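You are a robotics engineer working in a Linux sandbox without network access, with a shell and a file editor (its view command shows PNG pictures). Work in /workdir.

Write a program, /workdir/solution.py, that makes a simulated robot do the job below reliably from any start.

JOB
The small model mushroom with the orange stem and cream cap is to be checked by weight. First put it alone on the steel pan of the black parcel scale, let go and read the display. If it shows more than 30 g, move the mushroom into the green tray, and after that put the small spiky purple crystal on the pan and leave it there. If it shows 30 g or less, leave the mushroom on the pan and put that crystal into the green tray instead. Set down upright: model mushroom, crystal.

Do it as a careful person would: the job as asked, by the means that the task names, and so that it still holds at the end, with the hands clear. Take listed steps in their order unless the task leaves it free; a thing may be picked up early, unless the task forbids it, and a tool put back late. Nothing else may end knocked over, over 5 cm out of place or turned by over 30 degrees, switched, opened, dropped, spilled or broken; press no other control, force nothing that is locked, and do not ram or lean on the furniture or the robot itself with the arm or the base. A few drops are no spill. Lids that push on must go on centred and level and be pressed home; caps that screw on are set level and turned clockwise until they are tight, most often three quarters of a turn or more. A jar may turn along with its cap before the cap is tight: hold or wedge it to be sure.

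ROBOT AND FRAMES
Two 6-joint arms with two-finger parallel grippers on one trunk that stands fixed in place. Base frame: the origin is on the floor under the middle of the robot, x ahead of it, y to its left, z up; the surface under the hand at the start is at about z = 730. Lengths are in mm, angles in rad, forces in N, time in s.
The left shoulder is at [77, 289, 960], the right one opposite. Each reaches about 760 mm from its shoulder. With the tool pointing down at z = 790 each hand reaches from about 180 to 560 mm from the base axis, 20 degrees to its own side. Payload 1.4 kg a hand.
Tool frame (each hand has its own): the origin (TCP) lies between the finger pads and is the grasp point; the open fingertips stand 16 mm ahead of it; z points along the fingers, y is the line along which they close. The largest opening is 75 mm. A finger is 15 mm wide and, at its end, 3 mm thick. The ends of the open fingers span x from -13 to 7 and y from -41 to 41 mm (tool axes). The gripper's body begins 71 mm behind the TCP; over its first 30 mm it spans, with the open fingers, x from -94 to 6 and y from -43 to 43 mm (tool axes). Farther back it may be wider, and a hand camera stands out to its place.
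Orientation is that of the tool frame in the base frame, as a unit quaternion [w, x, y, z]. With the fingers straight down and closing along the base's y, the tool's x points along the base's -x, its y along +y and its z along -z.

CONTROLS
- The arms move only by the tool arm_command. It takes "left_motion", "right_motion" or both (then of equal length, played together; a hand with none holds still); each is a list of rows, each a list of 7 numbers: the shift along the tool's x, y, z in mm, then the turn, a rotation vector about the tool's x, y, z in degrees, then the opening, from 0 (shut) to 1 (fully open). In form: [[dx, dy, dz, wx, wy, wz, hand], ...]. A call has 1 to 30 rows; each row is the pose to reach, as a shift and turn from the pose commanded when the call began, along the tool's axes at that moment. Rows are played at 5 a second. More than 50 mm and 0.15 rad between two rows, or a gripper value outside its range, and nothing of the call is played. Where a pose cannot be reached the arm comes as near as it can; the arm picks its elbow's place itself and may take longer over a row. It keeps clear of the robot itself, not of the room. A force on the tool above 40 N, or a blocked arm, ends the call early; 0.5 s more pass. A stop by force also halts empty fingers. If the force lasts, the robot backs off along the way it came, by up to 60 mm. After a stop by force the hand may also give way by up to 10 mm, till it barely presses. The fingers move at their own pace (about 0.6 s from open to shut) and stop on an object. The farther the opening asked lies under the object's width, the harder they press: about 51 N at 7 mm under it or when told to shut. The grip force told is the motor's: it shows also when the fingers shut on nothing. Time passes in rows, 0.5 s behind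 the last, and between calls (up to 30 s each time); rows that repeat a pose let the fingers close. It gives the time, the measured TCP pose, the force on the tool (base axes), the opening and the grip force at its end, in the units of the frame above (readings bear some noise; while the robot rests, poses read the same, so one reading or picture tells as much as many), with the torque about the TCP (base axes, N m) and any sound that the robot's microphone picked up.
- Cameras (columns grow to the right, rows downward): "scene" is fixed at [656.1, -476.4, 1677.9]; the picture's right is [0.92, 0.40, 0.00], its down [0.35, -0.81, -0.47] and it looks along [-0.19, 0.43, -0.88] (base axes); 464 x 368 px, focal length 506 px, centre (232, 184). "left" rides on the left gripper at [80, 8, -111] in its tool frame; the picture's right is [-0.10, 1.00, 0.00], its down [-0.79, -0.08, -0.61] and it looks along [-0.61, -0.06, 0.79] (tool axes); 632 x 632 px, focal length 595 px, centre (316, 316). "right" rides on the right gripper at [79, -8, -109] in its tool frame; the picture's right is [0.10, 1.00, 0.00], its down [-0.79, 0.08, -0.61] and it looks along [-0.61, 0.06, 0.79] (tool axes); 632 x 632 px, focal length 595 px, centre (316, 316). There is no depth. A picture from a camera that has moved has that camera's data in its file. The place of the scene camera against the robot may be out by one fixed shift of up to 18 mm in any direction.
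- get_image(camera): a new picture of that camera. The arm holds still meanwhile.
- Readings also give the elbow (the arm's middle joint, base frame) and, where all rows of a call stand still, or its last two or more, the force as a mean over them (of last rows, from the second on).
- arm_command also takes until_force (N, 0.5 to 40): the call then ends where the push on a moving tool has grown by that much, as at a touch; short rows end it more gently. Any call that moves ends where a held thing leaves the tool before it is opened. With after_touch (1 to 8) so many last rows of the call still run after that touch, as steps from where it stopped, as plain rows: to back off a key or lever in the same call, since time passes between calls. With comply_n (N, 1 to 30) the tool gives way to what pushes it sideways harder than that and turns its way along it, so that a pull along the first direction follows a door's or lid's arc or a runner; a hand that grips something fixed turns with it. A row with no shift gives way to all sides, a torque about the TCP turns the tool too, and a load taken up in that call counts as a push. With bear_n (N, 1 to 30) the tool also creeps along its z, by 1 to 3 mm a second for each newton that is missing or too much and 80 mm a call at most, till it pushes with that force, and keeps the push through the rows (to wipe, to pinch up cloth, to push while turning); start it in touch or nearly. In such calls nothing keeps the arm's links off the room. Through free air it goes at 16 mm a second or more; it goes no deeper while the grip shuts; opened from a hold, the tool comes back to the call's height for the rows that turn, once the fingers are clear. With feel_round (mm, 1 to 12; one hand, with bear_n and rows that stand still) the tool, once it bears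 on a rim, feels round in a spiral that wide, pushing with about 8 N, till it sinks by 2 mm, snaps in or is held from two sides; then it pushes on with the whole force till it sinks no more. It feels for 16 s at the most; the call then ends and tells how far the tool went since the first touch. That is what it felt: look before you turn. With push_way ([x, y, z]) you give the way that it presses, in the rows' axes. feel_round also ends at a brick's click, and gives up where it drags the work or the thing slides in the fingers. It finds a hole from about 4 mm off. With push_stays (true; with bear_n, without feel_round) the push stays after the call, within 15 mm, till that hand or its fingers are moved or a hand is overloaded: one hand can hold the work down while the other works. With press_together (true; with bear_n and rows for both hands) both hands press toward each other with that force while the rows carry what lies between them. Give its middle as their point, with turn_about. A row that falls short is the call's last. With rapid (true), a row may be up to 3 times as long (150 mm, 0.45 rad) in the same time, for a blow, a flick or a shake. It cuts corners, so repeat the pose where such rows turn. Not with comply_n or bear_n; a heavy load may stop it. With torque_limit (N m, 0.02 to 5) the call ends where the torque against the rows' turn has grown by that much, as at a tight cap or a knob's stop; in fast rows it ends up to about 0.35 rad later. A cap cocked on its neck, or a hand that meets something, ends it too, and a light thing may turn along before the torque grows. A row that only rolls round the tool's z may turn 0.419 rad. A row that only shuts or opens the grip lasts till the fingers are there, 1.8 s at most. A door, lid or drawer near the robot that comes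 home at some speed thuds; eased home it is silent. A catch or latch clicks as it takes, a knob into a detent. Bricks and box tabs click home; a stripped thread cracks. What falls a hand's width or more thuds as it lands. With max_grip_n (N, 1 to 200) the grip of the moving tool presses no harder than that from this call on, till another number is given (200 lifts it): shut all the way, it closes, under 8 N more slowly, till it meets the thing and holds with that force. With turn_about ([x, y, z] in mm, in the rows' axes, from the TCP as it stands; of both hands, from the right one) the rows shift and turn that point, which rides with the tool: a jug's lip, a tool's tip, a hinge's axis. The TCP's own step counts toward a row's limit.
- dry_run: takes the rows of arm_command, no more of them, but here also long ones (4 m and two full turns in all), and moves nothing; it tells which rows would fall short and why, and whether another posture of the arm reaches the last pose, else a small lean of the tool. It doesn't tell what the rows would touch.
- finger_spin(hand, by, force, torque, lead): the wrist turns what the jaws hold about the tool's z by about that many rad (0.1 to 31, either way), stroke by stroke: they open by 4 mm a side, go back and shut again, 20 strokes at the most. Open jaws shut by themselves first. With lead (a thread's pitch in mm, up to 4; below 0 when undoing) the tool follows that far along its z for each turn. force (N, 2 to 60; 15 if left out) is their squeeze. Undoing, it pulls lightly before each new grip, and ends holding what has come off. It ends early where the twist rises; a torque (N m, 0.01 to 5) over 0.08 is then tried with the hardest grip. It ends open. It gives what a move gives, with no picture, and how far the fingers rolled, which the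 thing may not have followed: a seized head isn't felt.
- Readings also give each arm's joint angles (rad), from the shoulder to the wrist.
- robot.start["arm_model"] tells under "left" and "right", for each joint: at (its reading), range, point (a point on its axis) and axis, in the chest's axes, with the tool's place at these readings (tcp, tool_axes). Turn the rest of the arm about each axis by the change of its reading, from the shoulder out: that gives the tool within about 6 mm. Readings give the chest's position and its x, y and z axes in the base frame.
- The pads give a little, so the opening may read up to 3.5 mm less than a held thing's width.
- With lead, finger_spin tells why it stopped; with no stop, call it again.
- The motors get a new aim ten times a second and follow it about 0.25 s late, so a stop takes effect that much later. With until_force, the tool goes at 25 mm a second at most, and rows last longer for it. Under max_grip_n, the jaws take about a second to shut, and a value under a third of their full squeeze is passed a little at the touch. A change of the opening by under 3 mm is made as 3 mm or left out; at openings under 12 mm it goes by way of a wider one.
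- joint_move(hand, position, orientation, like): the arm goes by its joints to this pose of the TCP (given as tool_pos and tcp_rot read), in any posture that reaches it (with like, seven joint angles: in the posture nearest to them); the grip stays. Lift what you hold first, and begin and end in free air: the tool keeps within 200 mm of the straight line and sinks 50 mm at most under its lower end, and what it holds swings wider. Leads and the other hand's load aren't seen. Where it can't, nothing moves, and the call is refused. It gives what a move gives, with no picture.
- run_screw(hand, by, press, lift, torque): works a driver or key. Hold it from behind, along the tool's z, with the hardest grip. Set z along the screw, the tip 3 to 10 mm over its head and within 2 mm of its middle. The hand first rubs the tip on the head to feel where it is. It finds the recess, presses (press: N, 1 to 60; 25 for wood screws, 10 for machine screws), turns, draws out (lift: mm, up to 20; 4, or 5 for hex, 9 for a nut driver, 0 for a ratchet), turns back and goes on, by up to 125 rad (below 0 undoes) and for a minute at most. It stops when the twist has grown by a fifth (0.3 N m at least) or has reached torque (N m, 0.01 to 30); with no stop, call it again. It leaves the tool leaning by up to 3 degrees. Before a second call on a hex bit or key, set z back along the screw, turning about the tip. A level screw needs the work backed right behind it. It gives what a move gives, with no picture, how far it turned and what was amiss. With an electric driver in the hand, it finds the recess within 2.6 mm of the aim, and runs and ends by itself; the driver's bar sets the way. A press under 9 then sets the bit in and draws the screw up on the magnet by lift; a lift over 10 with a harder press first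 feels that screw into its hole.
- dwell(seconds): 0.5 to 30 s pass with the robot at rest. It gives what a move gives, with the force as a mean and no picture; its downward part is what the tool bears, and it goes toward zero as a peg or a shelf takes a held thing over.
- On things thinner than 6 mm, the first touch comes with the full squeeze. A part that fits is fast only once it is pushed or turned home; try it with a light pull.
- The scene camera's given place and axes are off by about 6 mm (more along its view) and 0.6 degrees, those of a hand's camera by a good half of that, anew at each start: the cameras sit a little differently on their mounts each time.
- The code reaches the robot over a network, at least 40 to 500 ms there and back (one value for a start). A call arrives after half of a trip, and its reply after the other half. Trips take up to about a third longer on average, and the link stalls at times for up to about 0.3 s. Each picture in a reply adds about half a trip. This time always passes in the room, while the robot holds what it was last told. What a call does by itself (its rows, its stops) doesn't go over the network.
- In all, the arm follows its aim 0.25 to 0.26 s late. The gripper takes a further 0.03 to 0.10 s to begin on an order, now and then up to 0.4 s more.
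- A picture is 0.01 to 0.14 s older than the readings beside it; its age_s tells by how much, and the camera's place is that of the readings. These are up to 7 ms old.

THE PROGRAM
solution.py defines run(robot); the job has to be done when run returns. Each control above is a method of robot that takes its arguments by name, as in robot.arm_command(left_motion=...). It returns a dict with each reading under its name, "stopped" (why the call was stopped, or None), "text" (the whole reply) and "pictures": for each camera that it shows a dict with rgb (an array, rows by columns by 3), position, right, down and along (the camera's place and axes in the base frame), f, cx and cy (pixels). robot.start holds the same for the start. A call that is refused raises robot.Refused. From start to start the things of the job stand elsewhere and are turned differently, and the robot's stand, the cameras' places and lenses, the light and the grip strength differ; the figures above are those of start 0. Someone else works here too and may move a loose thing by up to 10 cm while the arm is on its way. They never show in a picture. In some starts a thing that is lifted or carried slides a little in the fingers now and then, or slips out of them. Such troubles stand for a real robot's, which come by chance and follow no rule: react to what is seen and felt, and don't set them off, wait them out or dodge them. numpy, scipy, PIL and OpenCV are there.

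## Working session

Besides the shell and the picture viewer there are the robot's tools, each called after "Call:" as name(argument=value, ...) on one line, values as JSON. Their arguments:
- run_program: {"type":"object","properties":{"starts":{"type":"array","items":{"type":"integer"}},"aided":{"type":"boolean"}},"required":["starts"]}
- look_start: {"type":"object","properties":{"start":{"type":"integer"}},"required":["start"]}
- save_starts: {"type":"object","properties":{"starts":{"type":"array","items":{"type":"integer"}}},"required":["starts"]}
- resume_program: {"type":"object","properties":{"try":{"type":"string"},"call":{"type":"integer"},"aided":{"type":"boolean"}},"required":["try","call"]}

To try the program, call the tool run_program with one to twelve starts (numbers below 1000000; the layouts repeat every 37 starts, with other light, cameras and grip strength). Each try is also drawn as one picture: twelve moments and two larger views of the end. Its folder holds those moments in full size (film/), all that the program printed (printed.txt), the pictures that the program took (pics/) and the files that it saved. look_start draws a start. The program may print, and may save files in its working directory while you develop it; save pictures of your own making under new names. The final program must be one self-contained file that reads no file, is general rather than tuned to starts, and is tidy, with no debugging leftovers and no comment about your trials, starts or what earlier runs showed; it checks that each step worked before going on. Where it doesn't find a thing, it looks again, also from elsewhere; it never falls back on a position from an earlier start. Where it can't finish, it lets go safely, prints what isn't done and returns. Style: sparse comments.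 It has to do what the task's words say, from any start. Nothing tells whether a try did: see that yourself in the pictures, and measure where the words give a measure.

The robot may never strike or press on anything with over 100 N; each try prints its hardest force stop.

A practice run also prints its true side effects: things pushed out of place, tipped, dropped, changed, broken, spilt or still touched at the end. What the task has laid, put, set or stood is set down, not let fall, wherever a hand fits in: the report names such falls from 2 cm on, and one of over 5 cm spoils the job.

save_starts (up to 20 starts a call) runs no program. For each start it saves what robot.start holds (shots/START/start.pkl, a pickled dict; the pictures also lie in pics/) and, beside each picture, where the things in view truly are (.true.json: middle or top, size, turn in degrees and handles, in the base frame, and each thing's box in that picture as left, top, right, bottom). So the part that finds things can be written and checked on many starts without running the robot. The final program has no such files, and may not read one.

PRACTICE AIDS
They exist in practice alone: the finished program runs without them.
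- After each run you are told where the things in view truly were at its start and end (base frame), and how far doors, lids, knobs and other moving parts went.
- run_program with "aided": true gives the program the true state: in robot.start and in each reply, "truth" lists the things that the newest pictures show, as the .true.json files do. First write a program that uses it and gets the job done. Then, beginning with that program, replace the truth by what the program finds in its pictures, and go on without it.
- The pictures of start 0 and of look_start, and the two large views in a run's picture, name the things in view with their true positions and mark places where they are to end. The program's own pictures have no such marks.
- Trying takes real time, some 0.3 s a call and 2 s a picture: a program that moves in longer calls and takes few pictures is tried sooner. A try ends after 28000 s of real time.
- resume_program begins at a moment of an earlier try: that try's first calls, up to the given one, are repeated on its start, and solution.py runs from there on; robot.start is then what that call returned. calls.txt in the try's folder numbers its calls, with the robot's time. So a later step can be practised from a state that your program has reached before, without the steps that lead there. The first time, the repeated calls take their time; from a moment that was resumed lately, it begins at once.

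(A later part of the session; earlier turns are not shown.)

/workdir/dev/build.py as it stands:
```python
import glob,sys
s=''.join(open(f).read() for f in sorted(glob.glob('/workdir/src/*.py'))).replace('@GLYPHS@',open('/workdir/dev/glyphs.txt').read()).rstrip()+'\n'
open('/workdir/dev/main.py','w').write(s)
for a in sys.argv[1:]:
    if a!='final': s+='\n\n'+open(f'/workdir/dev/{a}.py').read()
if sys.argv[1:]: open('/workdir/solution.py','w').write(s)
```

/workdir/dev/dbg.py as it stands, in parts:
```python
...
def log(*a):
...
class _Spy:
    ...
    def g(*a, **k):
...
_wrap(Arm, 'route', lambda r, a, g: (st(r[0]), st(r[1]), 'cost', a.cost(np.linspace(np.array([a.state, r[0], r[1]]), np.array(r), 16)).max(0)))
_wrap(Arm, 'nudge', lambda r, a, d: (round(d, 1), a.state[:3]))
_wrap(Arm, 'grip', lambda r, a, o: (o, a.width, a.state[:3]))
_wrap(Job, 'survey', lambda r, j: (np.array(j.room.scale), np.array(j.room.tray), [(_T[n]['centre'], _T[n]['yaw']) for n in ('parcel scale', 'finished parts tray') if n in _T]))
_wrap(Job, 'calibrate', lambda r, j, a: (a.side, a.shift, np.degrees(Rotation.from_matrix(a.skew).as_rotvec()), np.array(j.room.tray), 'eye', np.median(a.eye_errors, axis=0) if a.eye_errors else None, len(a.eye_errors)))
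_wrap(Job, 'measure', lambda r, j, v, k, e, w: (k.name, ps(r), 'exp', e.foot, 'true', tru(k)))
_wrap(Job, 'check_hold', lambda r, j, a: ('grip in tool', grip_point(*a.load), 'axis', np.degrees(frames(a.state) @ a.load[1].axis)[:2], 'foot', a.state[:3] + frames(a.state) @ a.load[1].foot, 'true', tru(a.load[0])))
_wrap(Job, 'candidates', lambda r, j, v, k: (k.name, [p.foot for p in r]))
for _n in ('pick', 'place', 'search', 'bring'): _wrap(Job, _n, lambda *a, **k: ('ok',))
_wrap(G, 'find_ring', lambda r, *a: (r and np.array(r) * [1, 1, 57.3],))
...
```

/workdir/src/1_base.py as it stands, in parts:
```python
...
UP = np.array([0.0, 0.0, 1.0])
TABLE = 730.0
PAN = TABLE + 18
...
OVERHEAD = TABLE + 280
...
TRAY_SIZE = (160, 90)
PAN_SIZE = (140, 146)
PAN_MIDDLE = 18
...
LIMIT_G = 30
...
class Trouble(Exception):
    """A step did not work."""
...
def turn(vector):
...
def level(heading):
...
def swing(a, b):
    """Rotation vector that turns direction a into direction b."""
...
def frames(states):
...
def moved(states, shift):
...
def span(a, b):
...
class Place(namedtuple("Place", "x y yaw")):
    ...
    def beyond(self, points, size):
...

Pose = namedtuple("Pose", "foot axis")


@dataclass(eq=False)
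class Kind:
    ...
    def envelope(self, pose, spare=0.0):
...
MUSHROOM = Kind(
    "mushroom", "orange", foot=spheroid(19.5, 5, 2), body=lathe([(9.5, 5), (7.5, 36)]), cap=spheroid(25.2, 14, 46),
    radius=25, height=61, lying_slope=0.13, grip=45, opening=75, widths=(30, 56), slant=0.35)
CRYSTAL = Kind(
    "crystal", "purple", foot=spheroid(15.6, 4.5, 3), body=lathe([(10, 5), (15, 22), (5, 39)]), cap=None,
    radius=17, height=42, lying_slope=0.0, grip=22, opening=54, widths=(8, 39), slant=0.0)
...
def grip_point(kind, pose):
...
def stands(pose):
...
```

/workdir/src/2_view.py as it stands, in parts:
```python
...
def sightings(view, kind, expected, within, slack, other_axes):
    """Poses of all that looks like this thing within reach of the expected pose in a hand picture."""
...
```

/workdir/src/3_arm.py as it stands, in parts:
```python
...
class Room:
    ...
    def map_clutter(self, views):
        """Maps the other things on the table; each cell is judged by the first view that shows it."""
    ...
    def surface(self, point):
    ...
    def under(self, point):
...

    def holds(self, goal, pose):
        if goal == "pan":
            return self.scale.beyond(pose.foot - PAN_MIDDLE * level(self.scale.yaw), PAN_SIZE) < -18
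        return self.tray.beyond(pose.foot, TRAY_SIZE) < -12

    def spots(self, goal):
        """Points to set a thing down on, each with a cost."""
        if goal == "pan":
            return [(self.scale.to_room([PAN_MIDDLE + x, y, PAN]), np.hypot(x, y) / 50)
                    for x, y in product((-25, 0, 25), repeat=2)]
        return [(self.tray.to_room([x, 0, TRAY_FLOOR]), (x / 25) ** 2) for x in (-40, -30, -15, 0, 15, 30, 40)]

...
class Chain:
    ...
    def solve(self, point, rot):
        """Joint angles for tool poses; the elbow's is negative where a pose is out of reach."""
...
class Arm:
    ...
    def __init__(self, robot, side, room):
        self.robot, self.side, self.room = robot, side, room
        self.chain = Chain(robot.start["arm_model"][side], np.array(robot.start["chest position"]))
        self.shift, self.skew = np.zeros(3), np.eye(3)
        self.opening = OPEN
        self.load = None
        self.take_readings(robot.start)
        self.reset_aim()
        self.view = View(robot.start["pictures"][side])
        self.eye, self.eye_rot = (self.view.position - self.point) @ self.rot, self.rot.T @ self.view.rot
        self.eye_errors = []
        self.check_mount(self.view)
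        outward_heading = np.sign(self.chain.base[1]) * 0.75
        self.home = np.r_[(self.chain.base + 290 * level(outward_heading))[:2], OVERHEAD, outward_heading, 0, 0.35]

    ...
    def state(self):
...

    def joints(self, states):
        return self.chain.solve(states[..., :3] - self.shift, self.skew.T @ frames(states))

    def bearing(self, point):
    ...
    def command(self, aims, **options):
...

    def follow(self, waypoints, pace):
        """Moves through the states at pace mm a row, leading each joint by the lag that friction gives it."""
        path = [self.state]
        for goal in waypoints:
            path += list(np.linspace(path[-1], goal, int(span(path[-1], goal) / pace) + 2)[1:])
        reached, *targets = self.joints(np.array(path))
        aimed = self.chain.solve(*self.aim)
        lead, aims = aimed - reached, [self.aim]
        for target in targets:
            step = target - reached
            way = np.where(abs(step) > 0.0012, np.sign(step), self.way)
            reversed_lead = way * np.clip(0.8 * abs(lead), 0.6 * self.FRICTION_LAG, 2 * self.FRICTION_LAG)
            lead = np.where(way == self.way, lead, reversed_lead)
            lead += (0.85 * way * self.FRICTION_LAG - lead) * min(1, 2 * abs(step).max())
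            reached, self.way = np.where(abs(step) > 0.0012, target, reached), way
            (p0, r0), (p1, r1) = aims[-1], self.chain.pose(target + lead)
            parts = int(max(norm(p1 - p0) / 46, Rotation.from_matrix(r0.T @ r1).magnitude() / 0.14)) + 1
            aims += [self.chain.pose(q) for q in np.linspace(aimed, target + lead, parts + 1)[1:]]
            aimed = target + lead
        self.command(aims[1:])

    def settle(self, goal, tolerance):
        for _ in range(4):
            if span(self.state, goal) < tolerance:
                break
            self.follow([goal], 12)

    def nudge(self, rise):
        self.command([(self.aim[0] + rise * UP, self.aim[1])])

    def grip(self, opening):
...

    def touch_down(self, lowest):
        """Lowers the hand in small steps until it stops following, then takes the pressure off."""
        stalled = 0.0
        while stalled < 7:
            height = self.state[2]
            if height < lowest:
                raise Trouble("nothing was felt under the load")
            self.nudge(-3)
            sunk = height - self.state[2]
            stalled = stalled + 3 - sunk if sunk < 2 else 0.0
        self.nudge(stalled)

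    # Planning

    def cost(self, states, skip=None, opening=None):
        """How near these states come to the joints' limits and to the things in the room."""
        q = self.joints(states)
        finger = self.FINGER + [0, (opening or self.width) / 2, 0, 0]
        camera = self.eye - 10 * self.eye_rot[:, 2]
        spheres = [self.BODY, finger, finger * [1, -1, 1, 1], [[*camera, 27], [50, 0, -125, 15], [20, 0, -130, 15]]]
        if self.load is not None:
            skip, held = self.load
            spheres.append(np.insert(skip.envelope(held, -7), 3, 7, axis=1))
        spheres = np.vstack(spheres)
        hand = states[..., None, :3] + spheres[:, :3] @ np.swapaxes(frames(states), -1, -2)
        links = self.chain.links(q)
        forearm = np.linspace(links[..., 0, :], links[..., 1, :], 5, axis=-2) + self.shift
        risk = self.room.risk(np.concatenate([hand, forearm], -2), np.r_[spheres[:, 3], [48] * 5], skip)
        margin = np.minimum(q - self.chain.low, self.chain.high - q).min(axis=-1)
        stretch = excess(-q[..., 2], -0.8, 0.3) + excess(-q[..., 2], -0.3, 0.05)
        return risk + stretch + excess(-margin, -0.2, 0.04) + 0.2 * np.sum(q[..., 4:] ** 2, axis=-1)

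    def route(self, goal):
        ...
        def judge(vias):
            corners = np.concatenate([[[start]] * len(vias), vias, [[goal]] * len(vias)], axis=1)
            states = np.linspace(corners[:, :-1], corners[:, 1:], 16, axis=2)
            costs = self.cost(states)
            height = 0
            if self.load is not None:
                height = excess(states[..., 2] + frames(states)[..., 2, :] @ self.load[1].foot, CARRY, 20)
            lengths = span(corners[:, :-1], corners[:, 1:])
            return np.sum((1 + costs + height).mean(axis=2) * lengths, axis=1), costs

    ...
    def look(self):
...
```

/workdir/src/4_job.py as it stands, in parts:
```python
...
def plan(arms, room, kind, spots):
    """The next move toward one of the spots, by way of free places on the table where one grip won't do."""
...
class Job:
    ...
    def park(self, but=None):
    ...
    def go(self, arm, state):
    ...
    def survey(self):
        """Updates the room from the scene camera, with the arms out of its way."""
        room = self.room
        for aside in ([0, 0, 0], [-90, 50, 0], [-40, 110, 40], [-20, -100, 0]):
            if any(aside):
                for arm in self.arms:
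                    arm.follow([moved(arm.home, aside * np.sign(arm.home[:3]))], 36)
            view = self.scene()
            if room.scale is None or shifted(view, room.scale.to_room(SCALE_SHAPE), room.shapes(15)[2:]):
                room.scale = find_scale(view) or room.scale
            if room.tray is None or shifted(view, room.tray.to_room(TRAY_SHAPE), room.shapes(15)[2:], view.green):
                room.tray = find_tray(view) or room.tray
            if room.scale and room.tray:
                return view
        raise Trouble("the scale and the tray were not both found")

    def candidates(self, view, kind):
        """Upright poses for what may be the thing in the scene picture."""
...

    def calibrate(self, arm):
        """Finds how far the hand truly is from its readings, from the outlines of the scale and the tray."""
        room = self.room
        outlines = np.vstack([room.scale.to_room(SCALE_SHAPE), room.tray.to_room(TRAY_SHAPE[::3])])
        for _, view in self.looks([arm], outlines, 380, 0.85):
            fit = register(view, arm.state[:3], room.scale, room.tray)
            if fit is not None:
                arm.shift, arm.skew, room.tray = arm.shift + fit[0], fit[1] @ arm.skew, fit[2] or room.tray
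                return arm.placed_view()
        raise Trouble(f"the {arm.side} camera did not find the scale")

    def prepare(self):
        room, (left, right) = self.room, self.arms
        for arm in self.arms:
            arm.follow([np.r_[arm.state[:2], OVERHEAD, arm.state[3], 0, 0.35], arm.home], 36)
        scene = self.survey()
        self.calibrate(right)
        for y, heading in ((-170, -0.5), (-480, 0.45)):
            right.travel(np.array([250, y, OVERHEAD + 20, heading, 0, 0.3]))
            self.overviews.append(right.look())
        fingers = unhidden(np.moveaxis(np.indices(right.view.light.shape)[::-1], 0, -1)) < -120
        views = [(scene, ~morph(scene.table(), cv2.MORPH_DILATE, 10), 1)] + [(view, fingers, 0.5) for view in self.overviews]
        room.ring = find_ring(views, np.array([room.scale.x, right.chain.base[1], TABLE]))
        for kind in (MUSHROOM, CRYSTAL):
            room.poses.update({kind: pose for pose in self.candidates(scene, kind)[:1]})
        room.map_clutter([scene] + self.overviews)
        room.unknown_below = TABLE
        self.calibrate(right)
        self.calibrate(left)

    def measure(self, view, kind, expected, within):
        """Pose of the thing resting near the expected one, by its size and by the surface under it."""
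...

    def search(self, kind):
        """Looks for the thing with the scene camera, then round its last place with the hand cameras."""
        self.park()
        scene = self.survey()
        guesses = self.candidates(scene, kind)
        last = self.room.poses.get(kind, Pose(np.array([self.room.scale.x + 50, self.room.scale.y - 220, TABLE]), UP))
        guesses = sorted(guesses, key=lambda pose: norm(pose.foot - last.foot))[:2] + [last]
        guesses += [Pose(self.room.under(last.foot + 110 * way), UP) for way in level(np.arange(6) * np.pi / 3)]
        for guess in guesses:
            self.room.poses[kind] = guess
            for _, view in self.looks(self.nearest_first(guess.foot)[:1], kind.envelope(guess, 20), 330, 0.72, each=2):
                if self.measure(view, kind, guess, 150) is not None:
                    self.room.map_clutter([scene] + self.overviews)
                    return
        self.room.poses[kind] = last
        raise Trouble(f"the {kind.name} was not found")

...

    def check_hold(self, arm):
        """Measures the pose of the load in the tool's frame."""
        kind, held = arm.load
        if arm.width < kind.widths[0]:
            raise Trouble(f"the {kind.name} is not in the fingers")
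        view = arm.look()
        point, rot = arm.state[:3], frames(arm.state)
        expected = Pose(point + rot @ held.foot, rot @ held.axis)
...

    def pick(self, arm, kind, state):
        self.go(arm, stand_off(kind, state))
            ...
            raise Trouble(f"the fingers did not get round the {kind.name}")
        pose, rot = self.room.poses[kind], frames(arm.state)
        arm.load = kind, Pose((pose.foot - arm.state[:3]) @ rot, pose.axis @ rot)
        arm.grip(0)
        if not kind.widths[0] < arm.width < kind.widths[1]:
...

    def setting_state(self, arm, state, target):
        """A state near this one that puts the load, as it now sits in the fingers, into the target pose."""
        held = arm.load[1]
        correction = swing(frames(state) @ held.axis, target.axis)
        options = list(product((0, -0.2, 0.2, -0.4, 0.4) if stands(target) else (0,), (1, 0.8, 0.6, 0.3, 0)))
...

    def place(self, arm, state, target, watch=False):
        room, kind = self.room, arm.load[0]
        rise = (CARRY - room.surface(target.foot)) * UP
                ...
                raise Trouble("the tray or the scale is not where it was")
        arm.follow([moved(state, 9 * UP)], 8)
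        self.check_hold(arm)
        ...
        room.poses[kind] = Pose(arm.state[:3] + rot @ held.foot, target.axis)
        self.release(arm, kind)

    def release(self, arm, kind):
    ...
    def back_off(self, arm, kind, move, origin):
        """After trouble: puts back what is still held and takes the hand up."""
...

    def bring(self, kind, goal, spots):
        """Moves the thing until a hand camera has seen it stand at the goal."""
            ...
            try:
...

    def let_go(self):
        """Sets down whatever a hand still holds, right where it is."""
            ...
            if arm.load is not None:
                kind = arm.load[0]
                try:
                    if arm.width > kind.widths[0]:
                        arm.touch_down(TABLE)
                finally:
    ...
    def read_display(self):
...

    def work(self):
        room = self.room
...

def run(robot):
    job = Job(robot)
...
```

View /workdir/runs/008_start6/film.png

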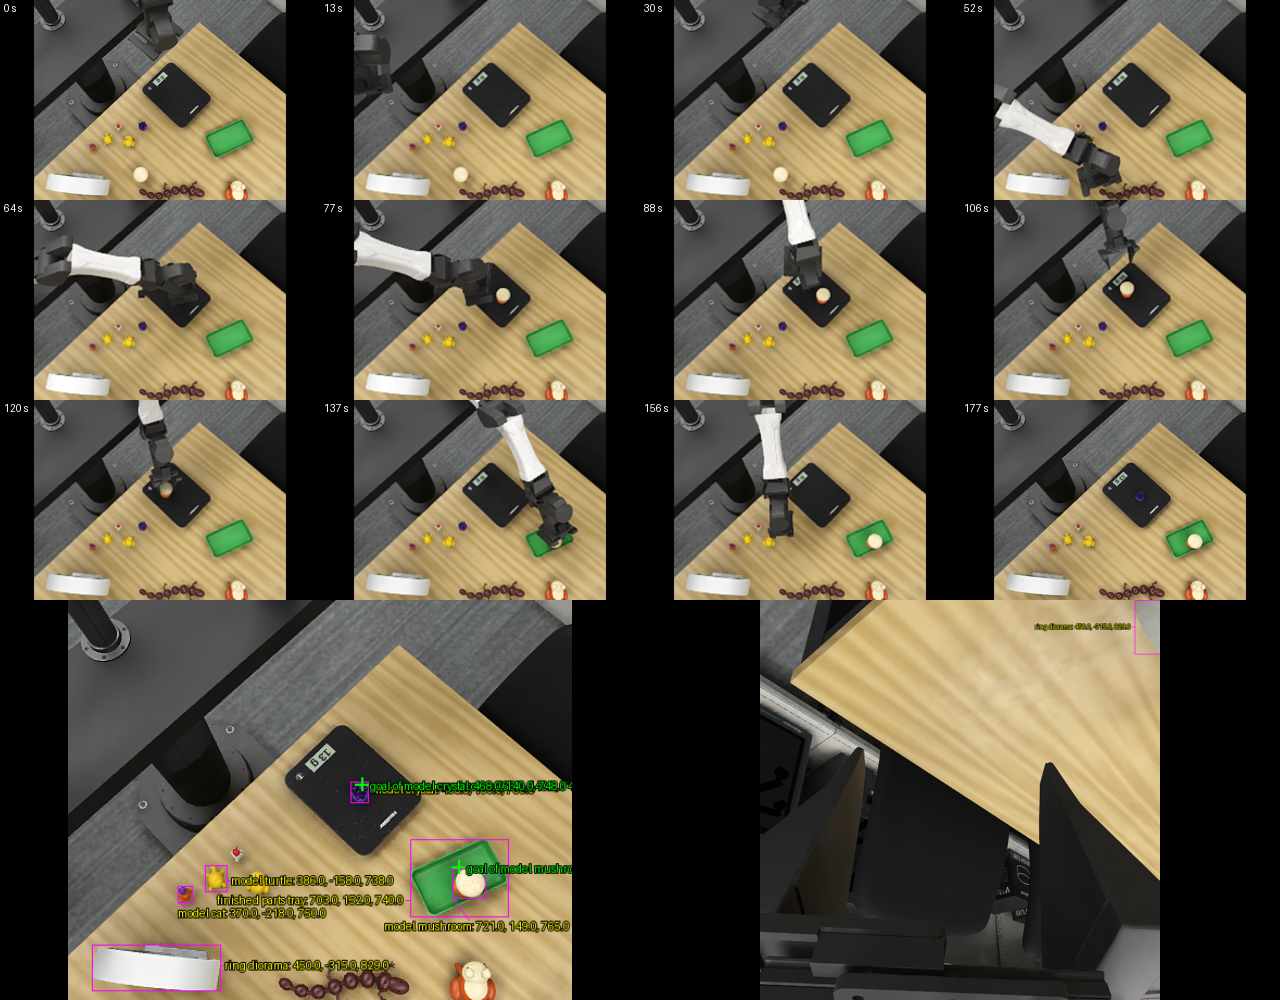

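```bash
cd /workdir && cat > dev/ed.py <<'E'
class F:
    def __init__(s,p): s.p='/workdir/'+p; s.s=open(s.p).read()
    def __enter__(s): return s
    def __exit__(s,t,*a):
        if t is None: open(s.p,'w').write(s.s)
    def r(s,a,b):
        assert s.s.count(a)==1,(s.s.count(a),a); s.s=s.s.replace(a,b)
    def between(s,a,b,new):
        i=s.s.index(a); j=s.s.index(b,i+1) if b else len(s.s); s.s=s.s[:i]+new+s.s[j:]
E
python3 - <<'E'
import sys; sys.path.insert(0,'/workdir/dev')
from ed import F
with F('src/1_base.py') as f:
    f.r('Pose = namedtuple("Pose", "foot axis")\n','Pose = namedtuple("Pose", "foot axis")\nLoad = namedtuple("Load", "kind pose bias")\n')
with F('src/3_arm.py') as f:
    f.r('''        self.load = None
''','''        self.load = None
        self.lags = np.array([self.FRICTION_LAG] * 2)
''')
    f.between('    def follow(','    def settle(','''    def follow(self, waypoints, pace):
        """Moves through the states at pace mm a row, leading each joint by the lag that friction gives it."""
        path = [self.state]
        for goal in waypoints:
            path += list(np.linspace(path[-1], goal, int(span(path[-1], goal) / pace) + 2)[1:])
        start, *targets = self.joints(np.array(path))
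        reached, aimed, aims = start, self.chain.solve(*self.aim), [self.aim]
        lead = aimed - start
        for target in targets:
            step = target - reached
            moving = abs(step) > 0.0012
            way = np.where(moving, np.sign(step), self.way)
            lead = np.where(way == self.way, lead, 0.85 * way * np.where(way > 0, *self.lags))
            lead += (0.85 * way * self.FRICTION_LAG - lead) * min(1, 2 * abs(step).max())
            (p0, r0), (p1, r1) = aims[-1], self.chain.pose(target + lead)
            parts = int(max(norm(p1 - p0) / 46, Rotation.from_matrix(r0.T @ r1).magnitude() / 0.14)) + 1
            aims += [self.chain.pose(q) for q in np.linspace(aimed, target + lead, parts + 1)[1:]]
            reached, aimed, self.way = np.where(moving, target, reached), target + lead, way
        self.command(aims[1:])
        end = self.joints(self.state)
        lag = np.clip(self.way * (aimed - end), 0, 2.5 * self.FRICTION_LAG)
        for lags, way in zip(self.lags, (1, -1)):
            np.copyto(lags, lag, where=(self.way == way) & (way * (end - start) > 0.002))

''')
    f.r('''    def nudge(self, rise):
        self.command([(self.aim[0] + rise * UP, self.aim[1])])''','''    def nudge(self, shift):
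        self.command([(self.aim[0] + shift, self.aim[1])])''')
    f.between('    def touch_down(','    # Planning','''    def touch_down(self, lowest):
        """Lowers the hand toward the lowest point until it stops following, then takes the pressure off."""
        # A pressed wrist gives way outward, so each step draws in a little.
        step = -3 * UP - level(self.bearing(lowest))
        stalled = 0.0
        while stalled < 6.5:
            point = self.state[:3]
            if point[2] < lowest[2]:
                raise Trouble("nothing was felt under the load")
            self.nudge(step + np.clip(0.5 * (lowest - point), -2, 2) * [1, 1, 0])
            sunk = point[2] - self.state[2]
            stalled = stalled + 3 - max(sunk, 0) if sunk < 2 else 0.0
        self.nudge(stalled * UP)

''')
    f.r('            skip, held = self.load\n            spheres.append(np.insert(skip.envelope(held, -7), 3, 7, axis=1))','            skip = self.load.kind\n            spheres.append(np.insert(skip.envelope(self.load.pose, -7), 3, 7, axis=1))')
    f.r('self.load[1].foot','self.load.pose.foot')
    f.r('''    def joints(self, states):''','''    def to_tool(self, pose):
        rot = frames(self.state)
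        return Pose((pose.foot - self.state[:3]) @ rot, pose.axis @ rot)

    def to_room(self, pose):
        rot = frames(self.state)
        return Pose(self.state[:3] + rot @ pose.foot, rot @ pose.axis)

    def joints(self, states):''')
    f.between('    def holds(','    def spots(','''    def stands_on(self, kind, goal):
        pose = self.poses[kind]
        if goal == "pan":
            return stands(pose) and self.scale.beyond(pose.foot - PAN_MIDDLE * level(self.scale.yaw), PAN_SIZE) < -22
        return stands(pose) and self.tray.beyond(pose.foot, TRAY_SIZE) < -8

''')
with F('src/4_job.py') as f:
    f.r('''        room = self.room
        outlines =''','''        room = self.room
        for heading in (-0.25, 0.05, -0.5, 0.3, -0.1):
            if len(arm.eye_errors) < 2:
                self.go(arm, np.array([290, 0.5 * arm.chain.base[1], OVERHEAD, heading, 0, 0.45]))
                arm.look()
        outlines =''')
    f.between('        for kind in (MUSHROOM, CRYSTAL):\n            room.poses.update','        room.unknown_below','        self.update(scene)\n')
    f.r('''    def calibrate(self, arm):''','''    def update(self, scene):
        """Updates the two things and the clutter from a scene picture; gives the things seen where they were."""
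        poses, unmoved = self.room.poses, []
        for kind in (MUSHROOM, CRYSTAL):
            found = self.candidates(scene, kind)
            if found:
                last = poses.setdefault(kind, found[0])
                off, pose = min(((norm((pose.foot - last.foot)[:2]), pose) for pose in found), key=lambda item: item[0])
                if off < 18:
                    unmoved.append(kind)
                elif off < 130:
                    poses[kind] = pose
        self.room.map_clutter([scene] + self.overviews)
        return unmoved

    def calibrate(self, arm):''')
    f.between('    def search(','        guesses += [Pose','''    def locate(self, kind, closely=False):
        """Finds the thing with the scene camera and, if in doubt, round its last place with the hand cameras."""
        self.park()
        scene = self.survey()
        last = self.room.poses.get(kind, Pose(self.room.scale.to_room([50, -220, TABLE]), UP))
        if kind in self.update(scene) and not closely:
            return
        guesses = sorted(self.candidates(scene, kind), key=lambda pose: norm(pose.foot - last.foot))[:2] + [last]
''')
    f.between('    def check_hold(','    def pick(','''    def see_load(self, arm):
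        """The pose of what lies between the fingers, in the tool's frame."""
        kind, held, _ = arm.load
        view = arm.look()
        turned = [frames(arm.state) @ turn([0, pitch, 0]) @ held.axis for pitch in (-0.7, -0.35, 0.35, 0.7)]
        seen = (arm.to_tool(pose) for pose in sightings(view, kind, arm.to_room(held), 40, 0.2, turned))
        return next((pose for pose in seen if norm(grip_point(kind, pose)) < 45), None)

    def check_hold(self, arm):
        kind = arm.load.kind
        if arm.width < kind.widths[0]:
            raise Trouble(f"the {kind.name} is not in the fingers")
        seen = self.see_load(arm)
        if seen is not None:
            arm.load = arm.load._replace(pose=Pose(seen.foot, arm.load.bias @ seen.axis))

''')
    f.between('        pose, rot = self.room.poses[kind], frames','        arm.grip(0)','''        pose = self.room.poses[kind]
        arm.load = Load(kind, arm.to_tool(pose), np.eye(3))
        seen = self.see_load(arm)
        if stands(pose) and seen is not None:
            # The thing is known to stand level on the surface, which shows the hand's remaining error.
            arm.load = arm.load._replace(bias=turn(swing(seen.axis, arm.load.pose.axis)))
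            arm.shift = arm.shift + self.room.under(pose.foot) - pose.foot
''')
    f.r('held = arm.load[1]\n','held = arm.load.pose\n')
    f.r('room, kind = self.room, arm.load[0]','room, kind = self.room, arm.load.kind')
    f.between('        arm.follow([moved(state, 9 * UP)], 8)','        self.release(arm, kind)','''        arm.follow([moved(state, 11 * UP)], 8)
        self.check_hold(arm)
        arm.touch_down(state[:3] - 22 * UP)
        room.poses[kind] = Pose(arm.to_room(arm.load.pose).foot, target.axis)
''')
    f.between('    def bring(','    def let_go(','''    def move(self, kind, goal):
        move = plan(self.arms, self.room, kind, self.room.spots(goal))
        try:
            self.pick(move.arm, kind, move.pick)
            self.place(move.arm, move.drop, move.target, watch=True)
        except Trouble:
            self.back_off(move.arm, kind, move, self.room.poses[kind])
            raise
        if self.measure(move.arm.look(), kind, self.room.poses[kind], 60) is None:
            raise Trouble(f"the {kind.name} is not where it was set down")

    def bring(self, kind, goal):
        """Moves the thing until it is seen to stand at the goal."""
        in_doubt = False
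        for _ in range(8):
            try:
                self.locate(kind, closely=in_doubt)
                for _ in range(4):
                    if self.room.stands_on(kind, goal):
                        return
                    self.move(kind, goal)
            except Trouble as trouble:
                print(f"Trying again: {trouble}.")
                self.let_go()
            in_doubt = True
        raise Trouble(f"the {kind.name} could not be brought to the {goal}")

''')
    f.r('kind = arm.load[0]\n','kind = arm.load.kind\n')
    f.r('arm.touch_down(TABLE)','arm.touch_down(np.r_[arm.state[:2], TABLE])')
    f.between('    def work(','def run(','''    def weigh(self):
        for _ in range(3):
            self.bring(MUSHROOM, "pan")
            grams = self.read_display()
            self.locate(MUSHROOM)
            alone = CRYSTAL not in self.room.poses or self.room.surface(self.room.poses[CRYSTAL].foot) != PAN
            if grams > 0 and alone and self.room.stands_on(MUSHROOM, "pan"):
                return grams
        raise Trouble("the mushroom did not stay alone on the pan")

    def work(self):
        self.prepare()
        grams = self.weigh()
        print(f"The display shows {grams} g.")
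        goals = [(MUSHROOM, "tray"), (CRYSTAL, "pan")] if grams > LIMIT_G else [(MUSHROOM, "pan"), (CRYSTAL, "tray")]
        self.to_do = [f"standing the {kind.name} on the {goal}" for kind, goal in goals] + ["the last check"]
        for kind, goal in goals:
            self.bring(kind, goal)
            self.to_do.pop(0)
        for kind, goal in goals:
            self.bring(kind, goal)
        self.park()


''')
with F('dev/dbg.py') as f:
    f.r("(round(d, 1), a.state[:3])","(d, a.state[:3])")
    f.r("grip_point(*a.load)","grip_point(*a.load[:2])")
    f.r("'search'","'locate'")
    f.r("np.median(a.eye_errors, axis=0) if a.eye_errors else None, len(a.eye_errors)","*a.eye_errors")
E
python3 dev/build.py dbg
cat > dev/lg.sh <<'E'
#!/bin/bash
# usage: lg.sh pattern dirs...
p="$1"; shift
for d in "$@"; do echo "== $d"; sed 's/array//g; s/np.float64//g; s/  */ /g; s/[()]//g; s/\[ /[/g' $d/log.txt | grep -E "$p" | cut -c1-${W:-200}; done
E
chmod +x dev/lg.sh
```

```text
(no output)
```

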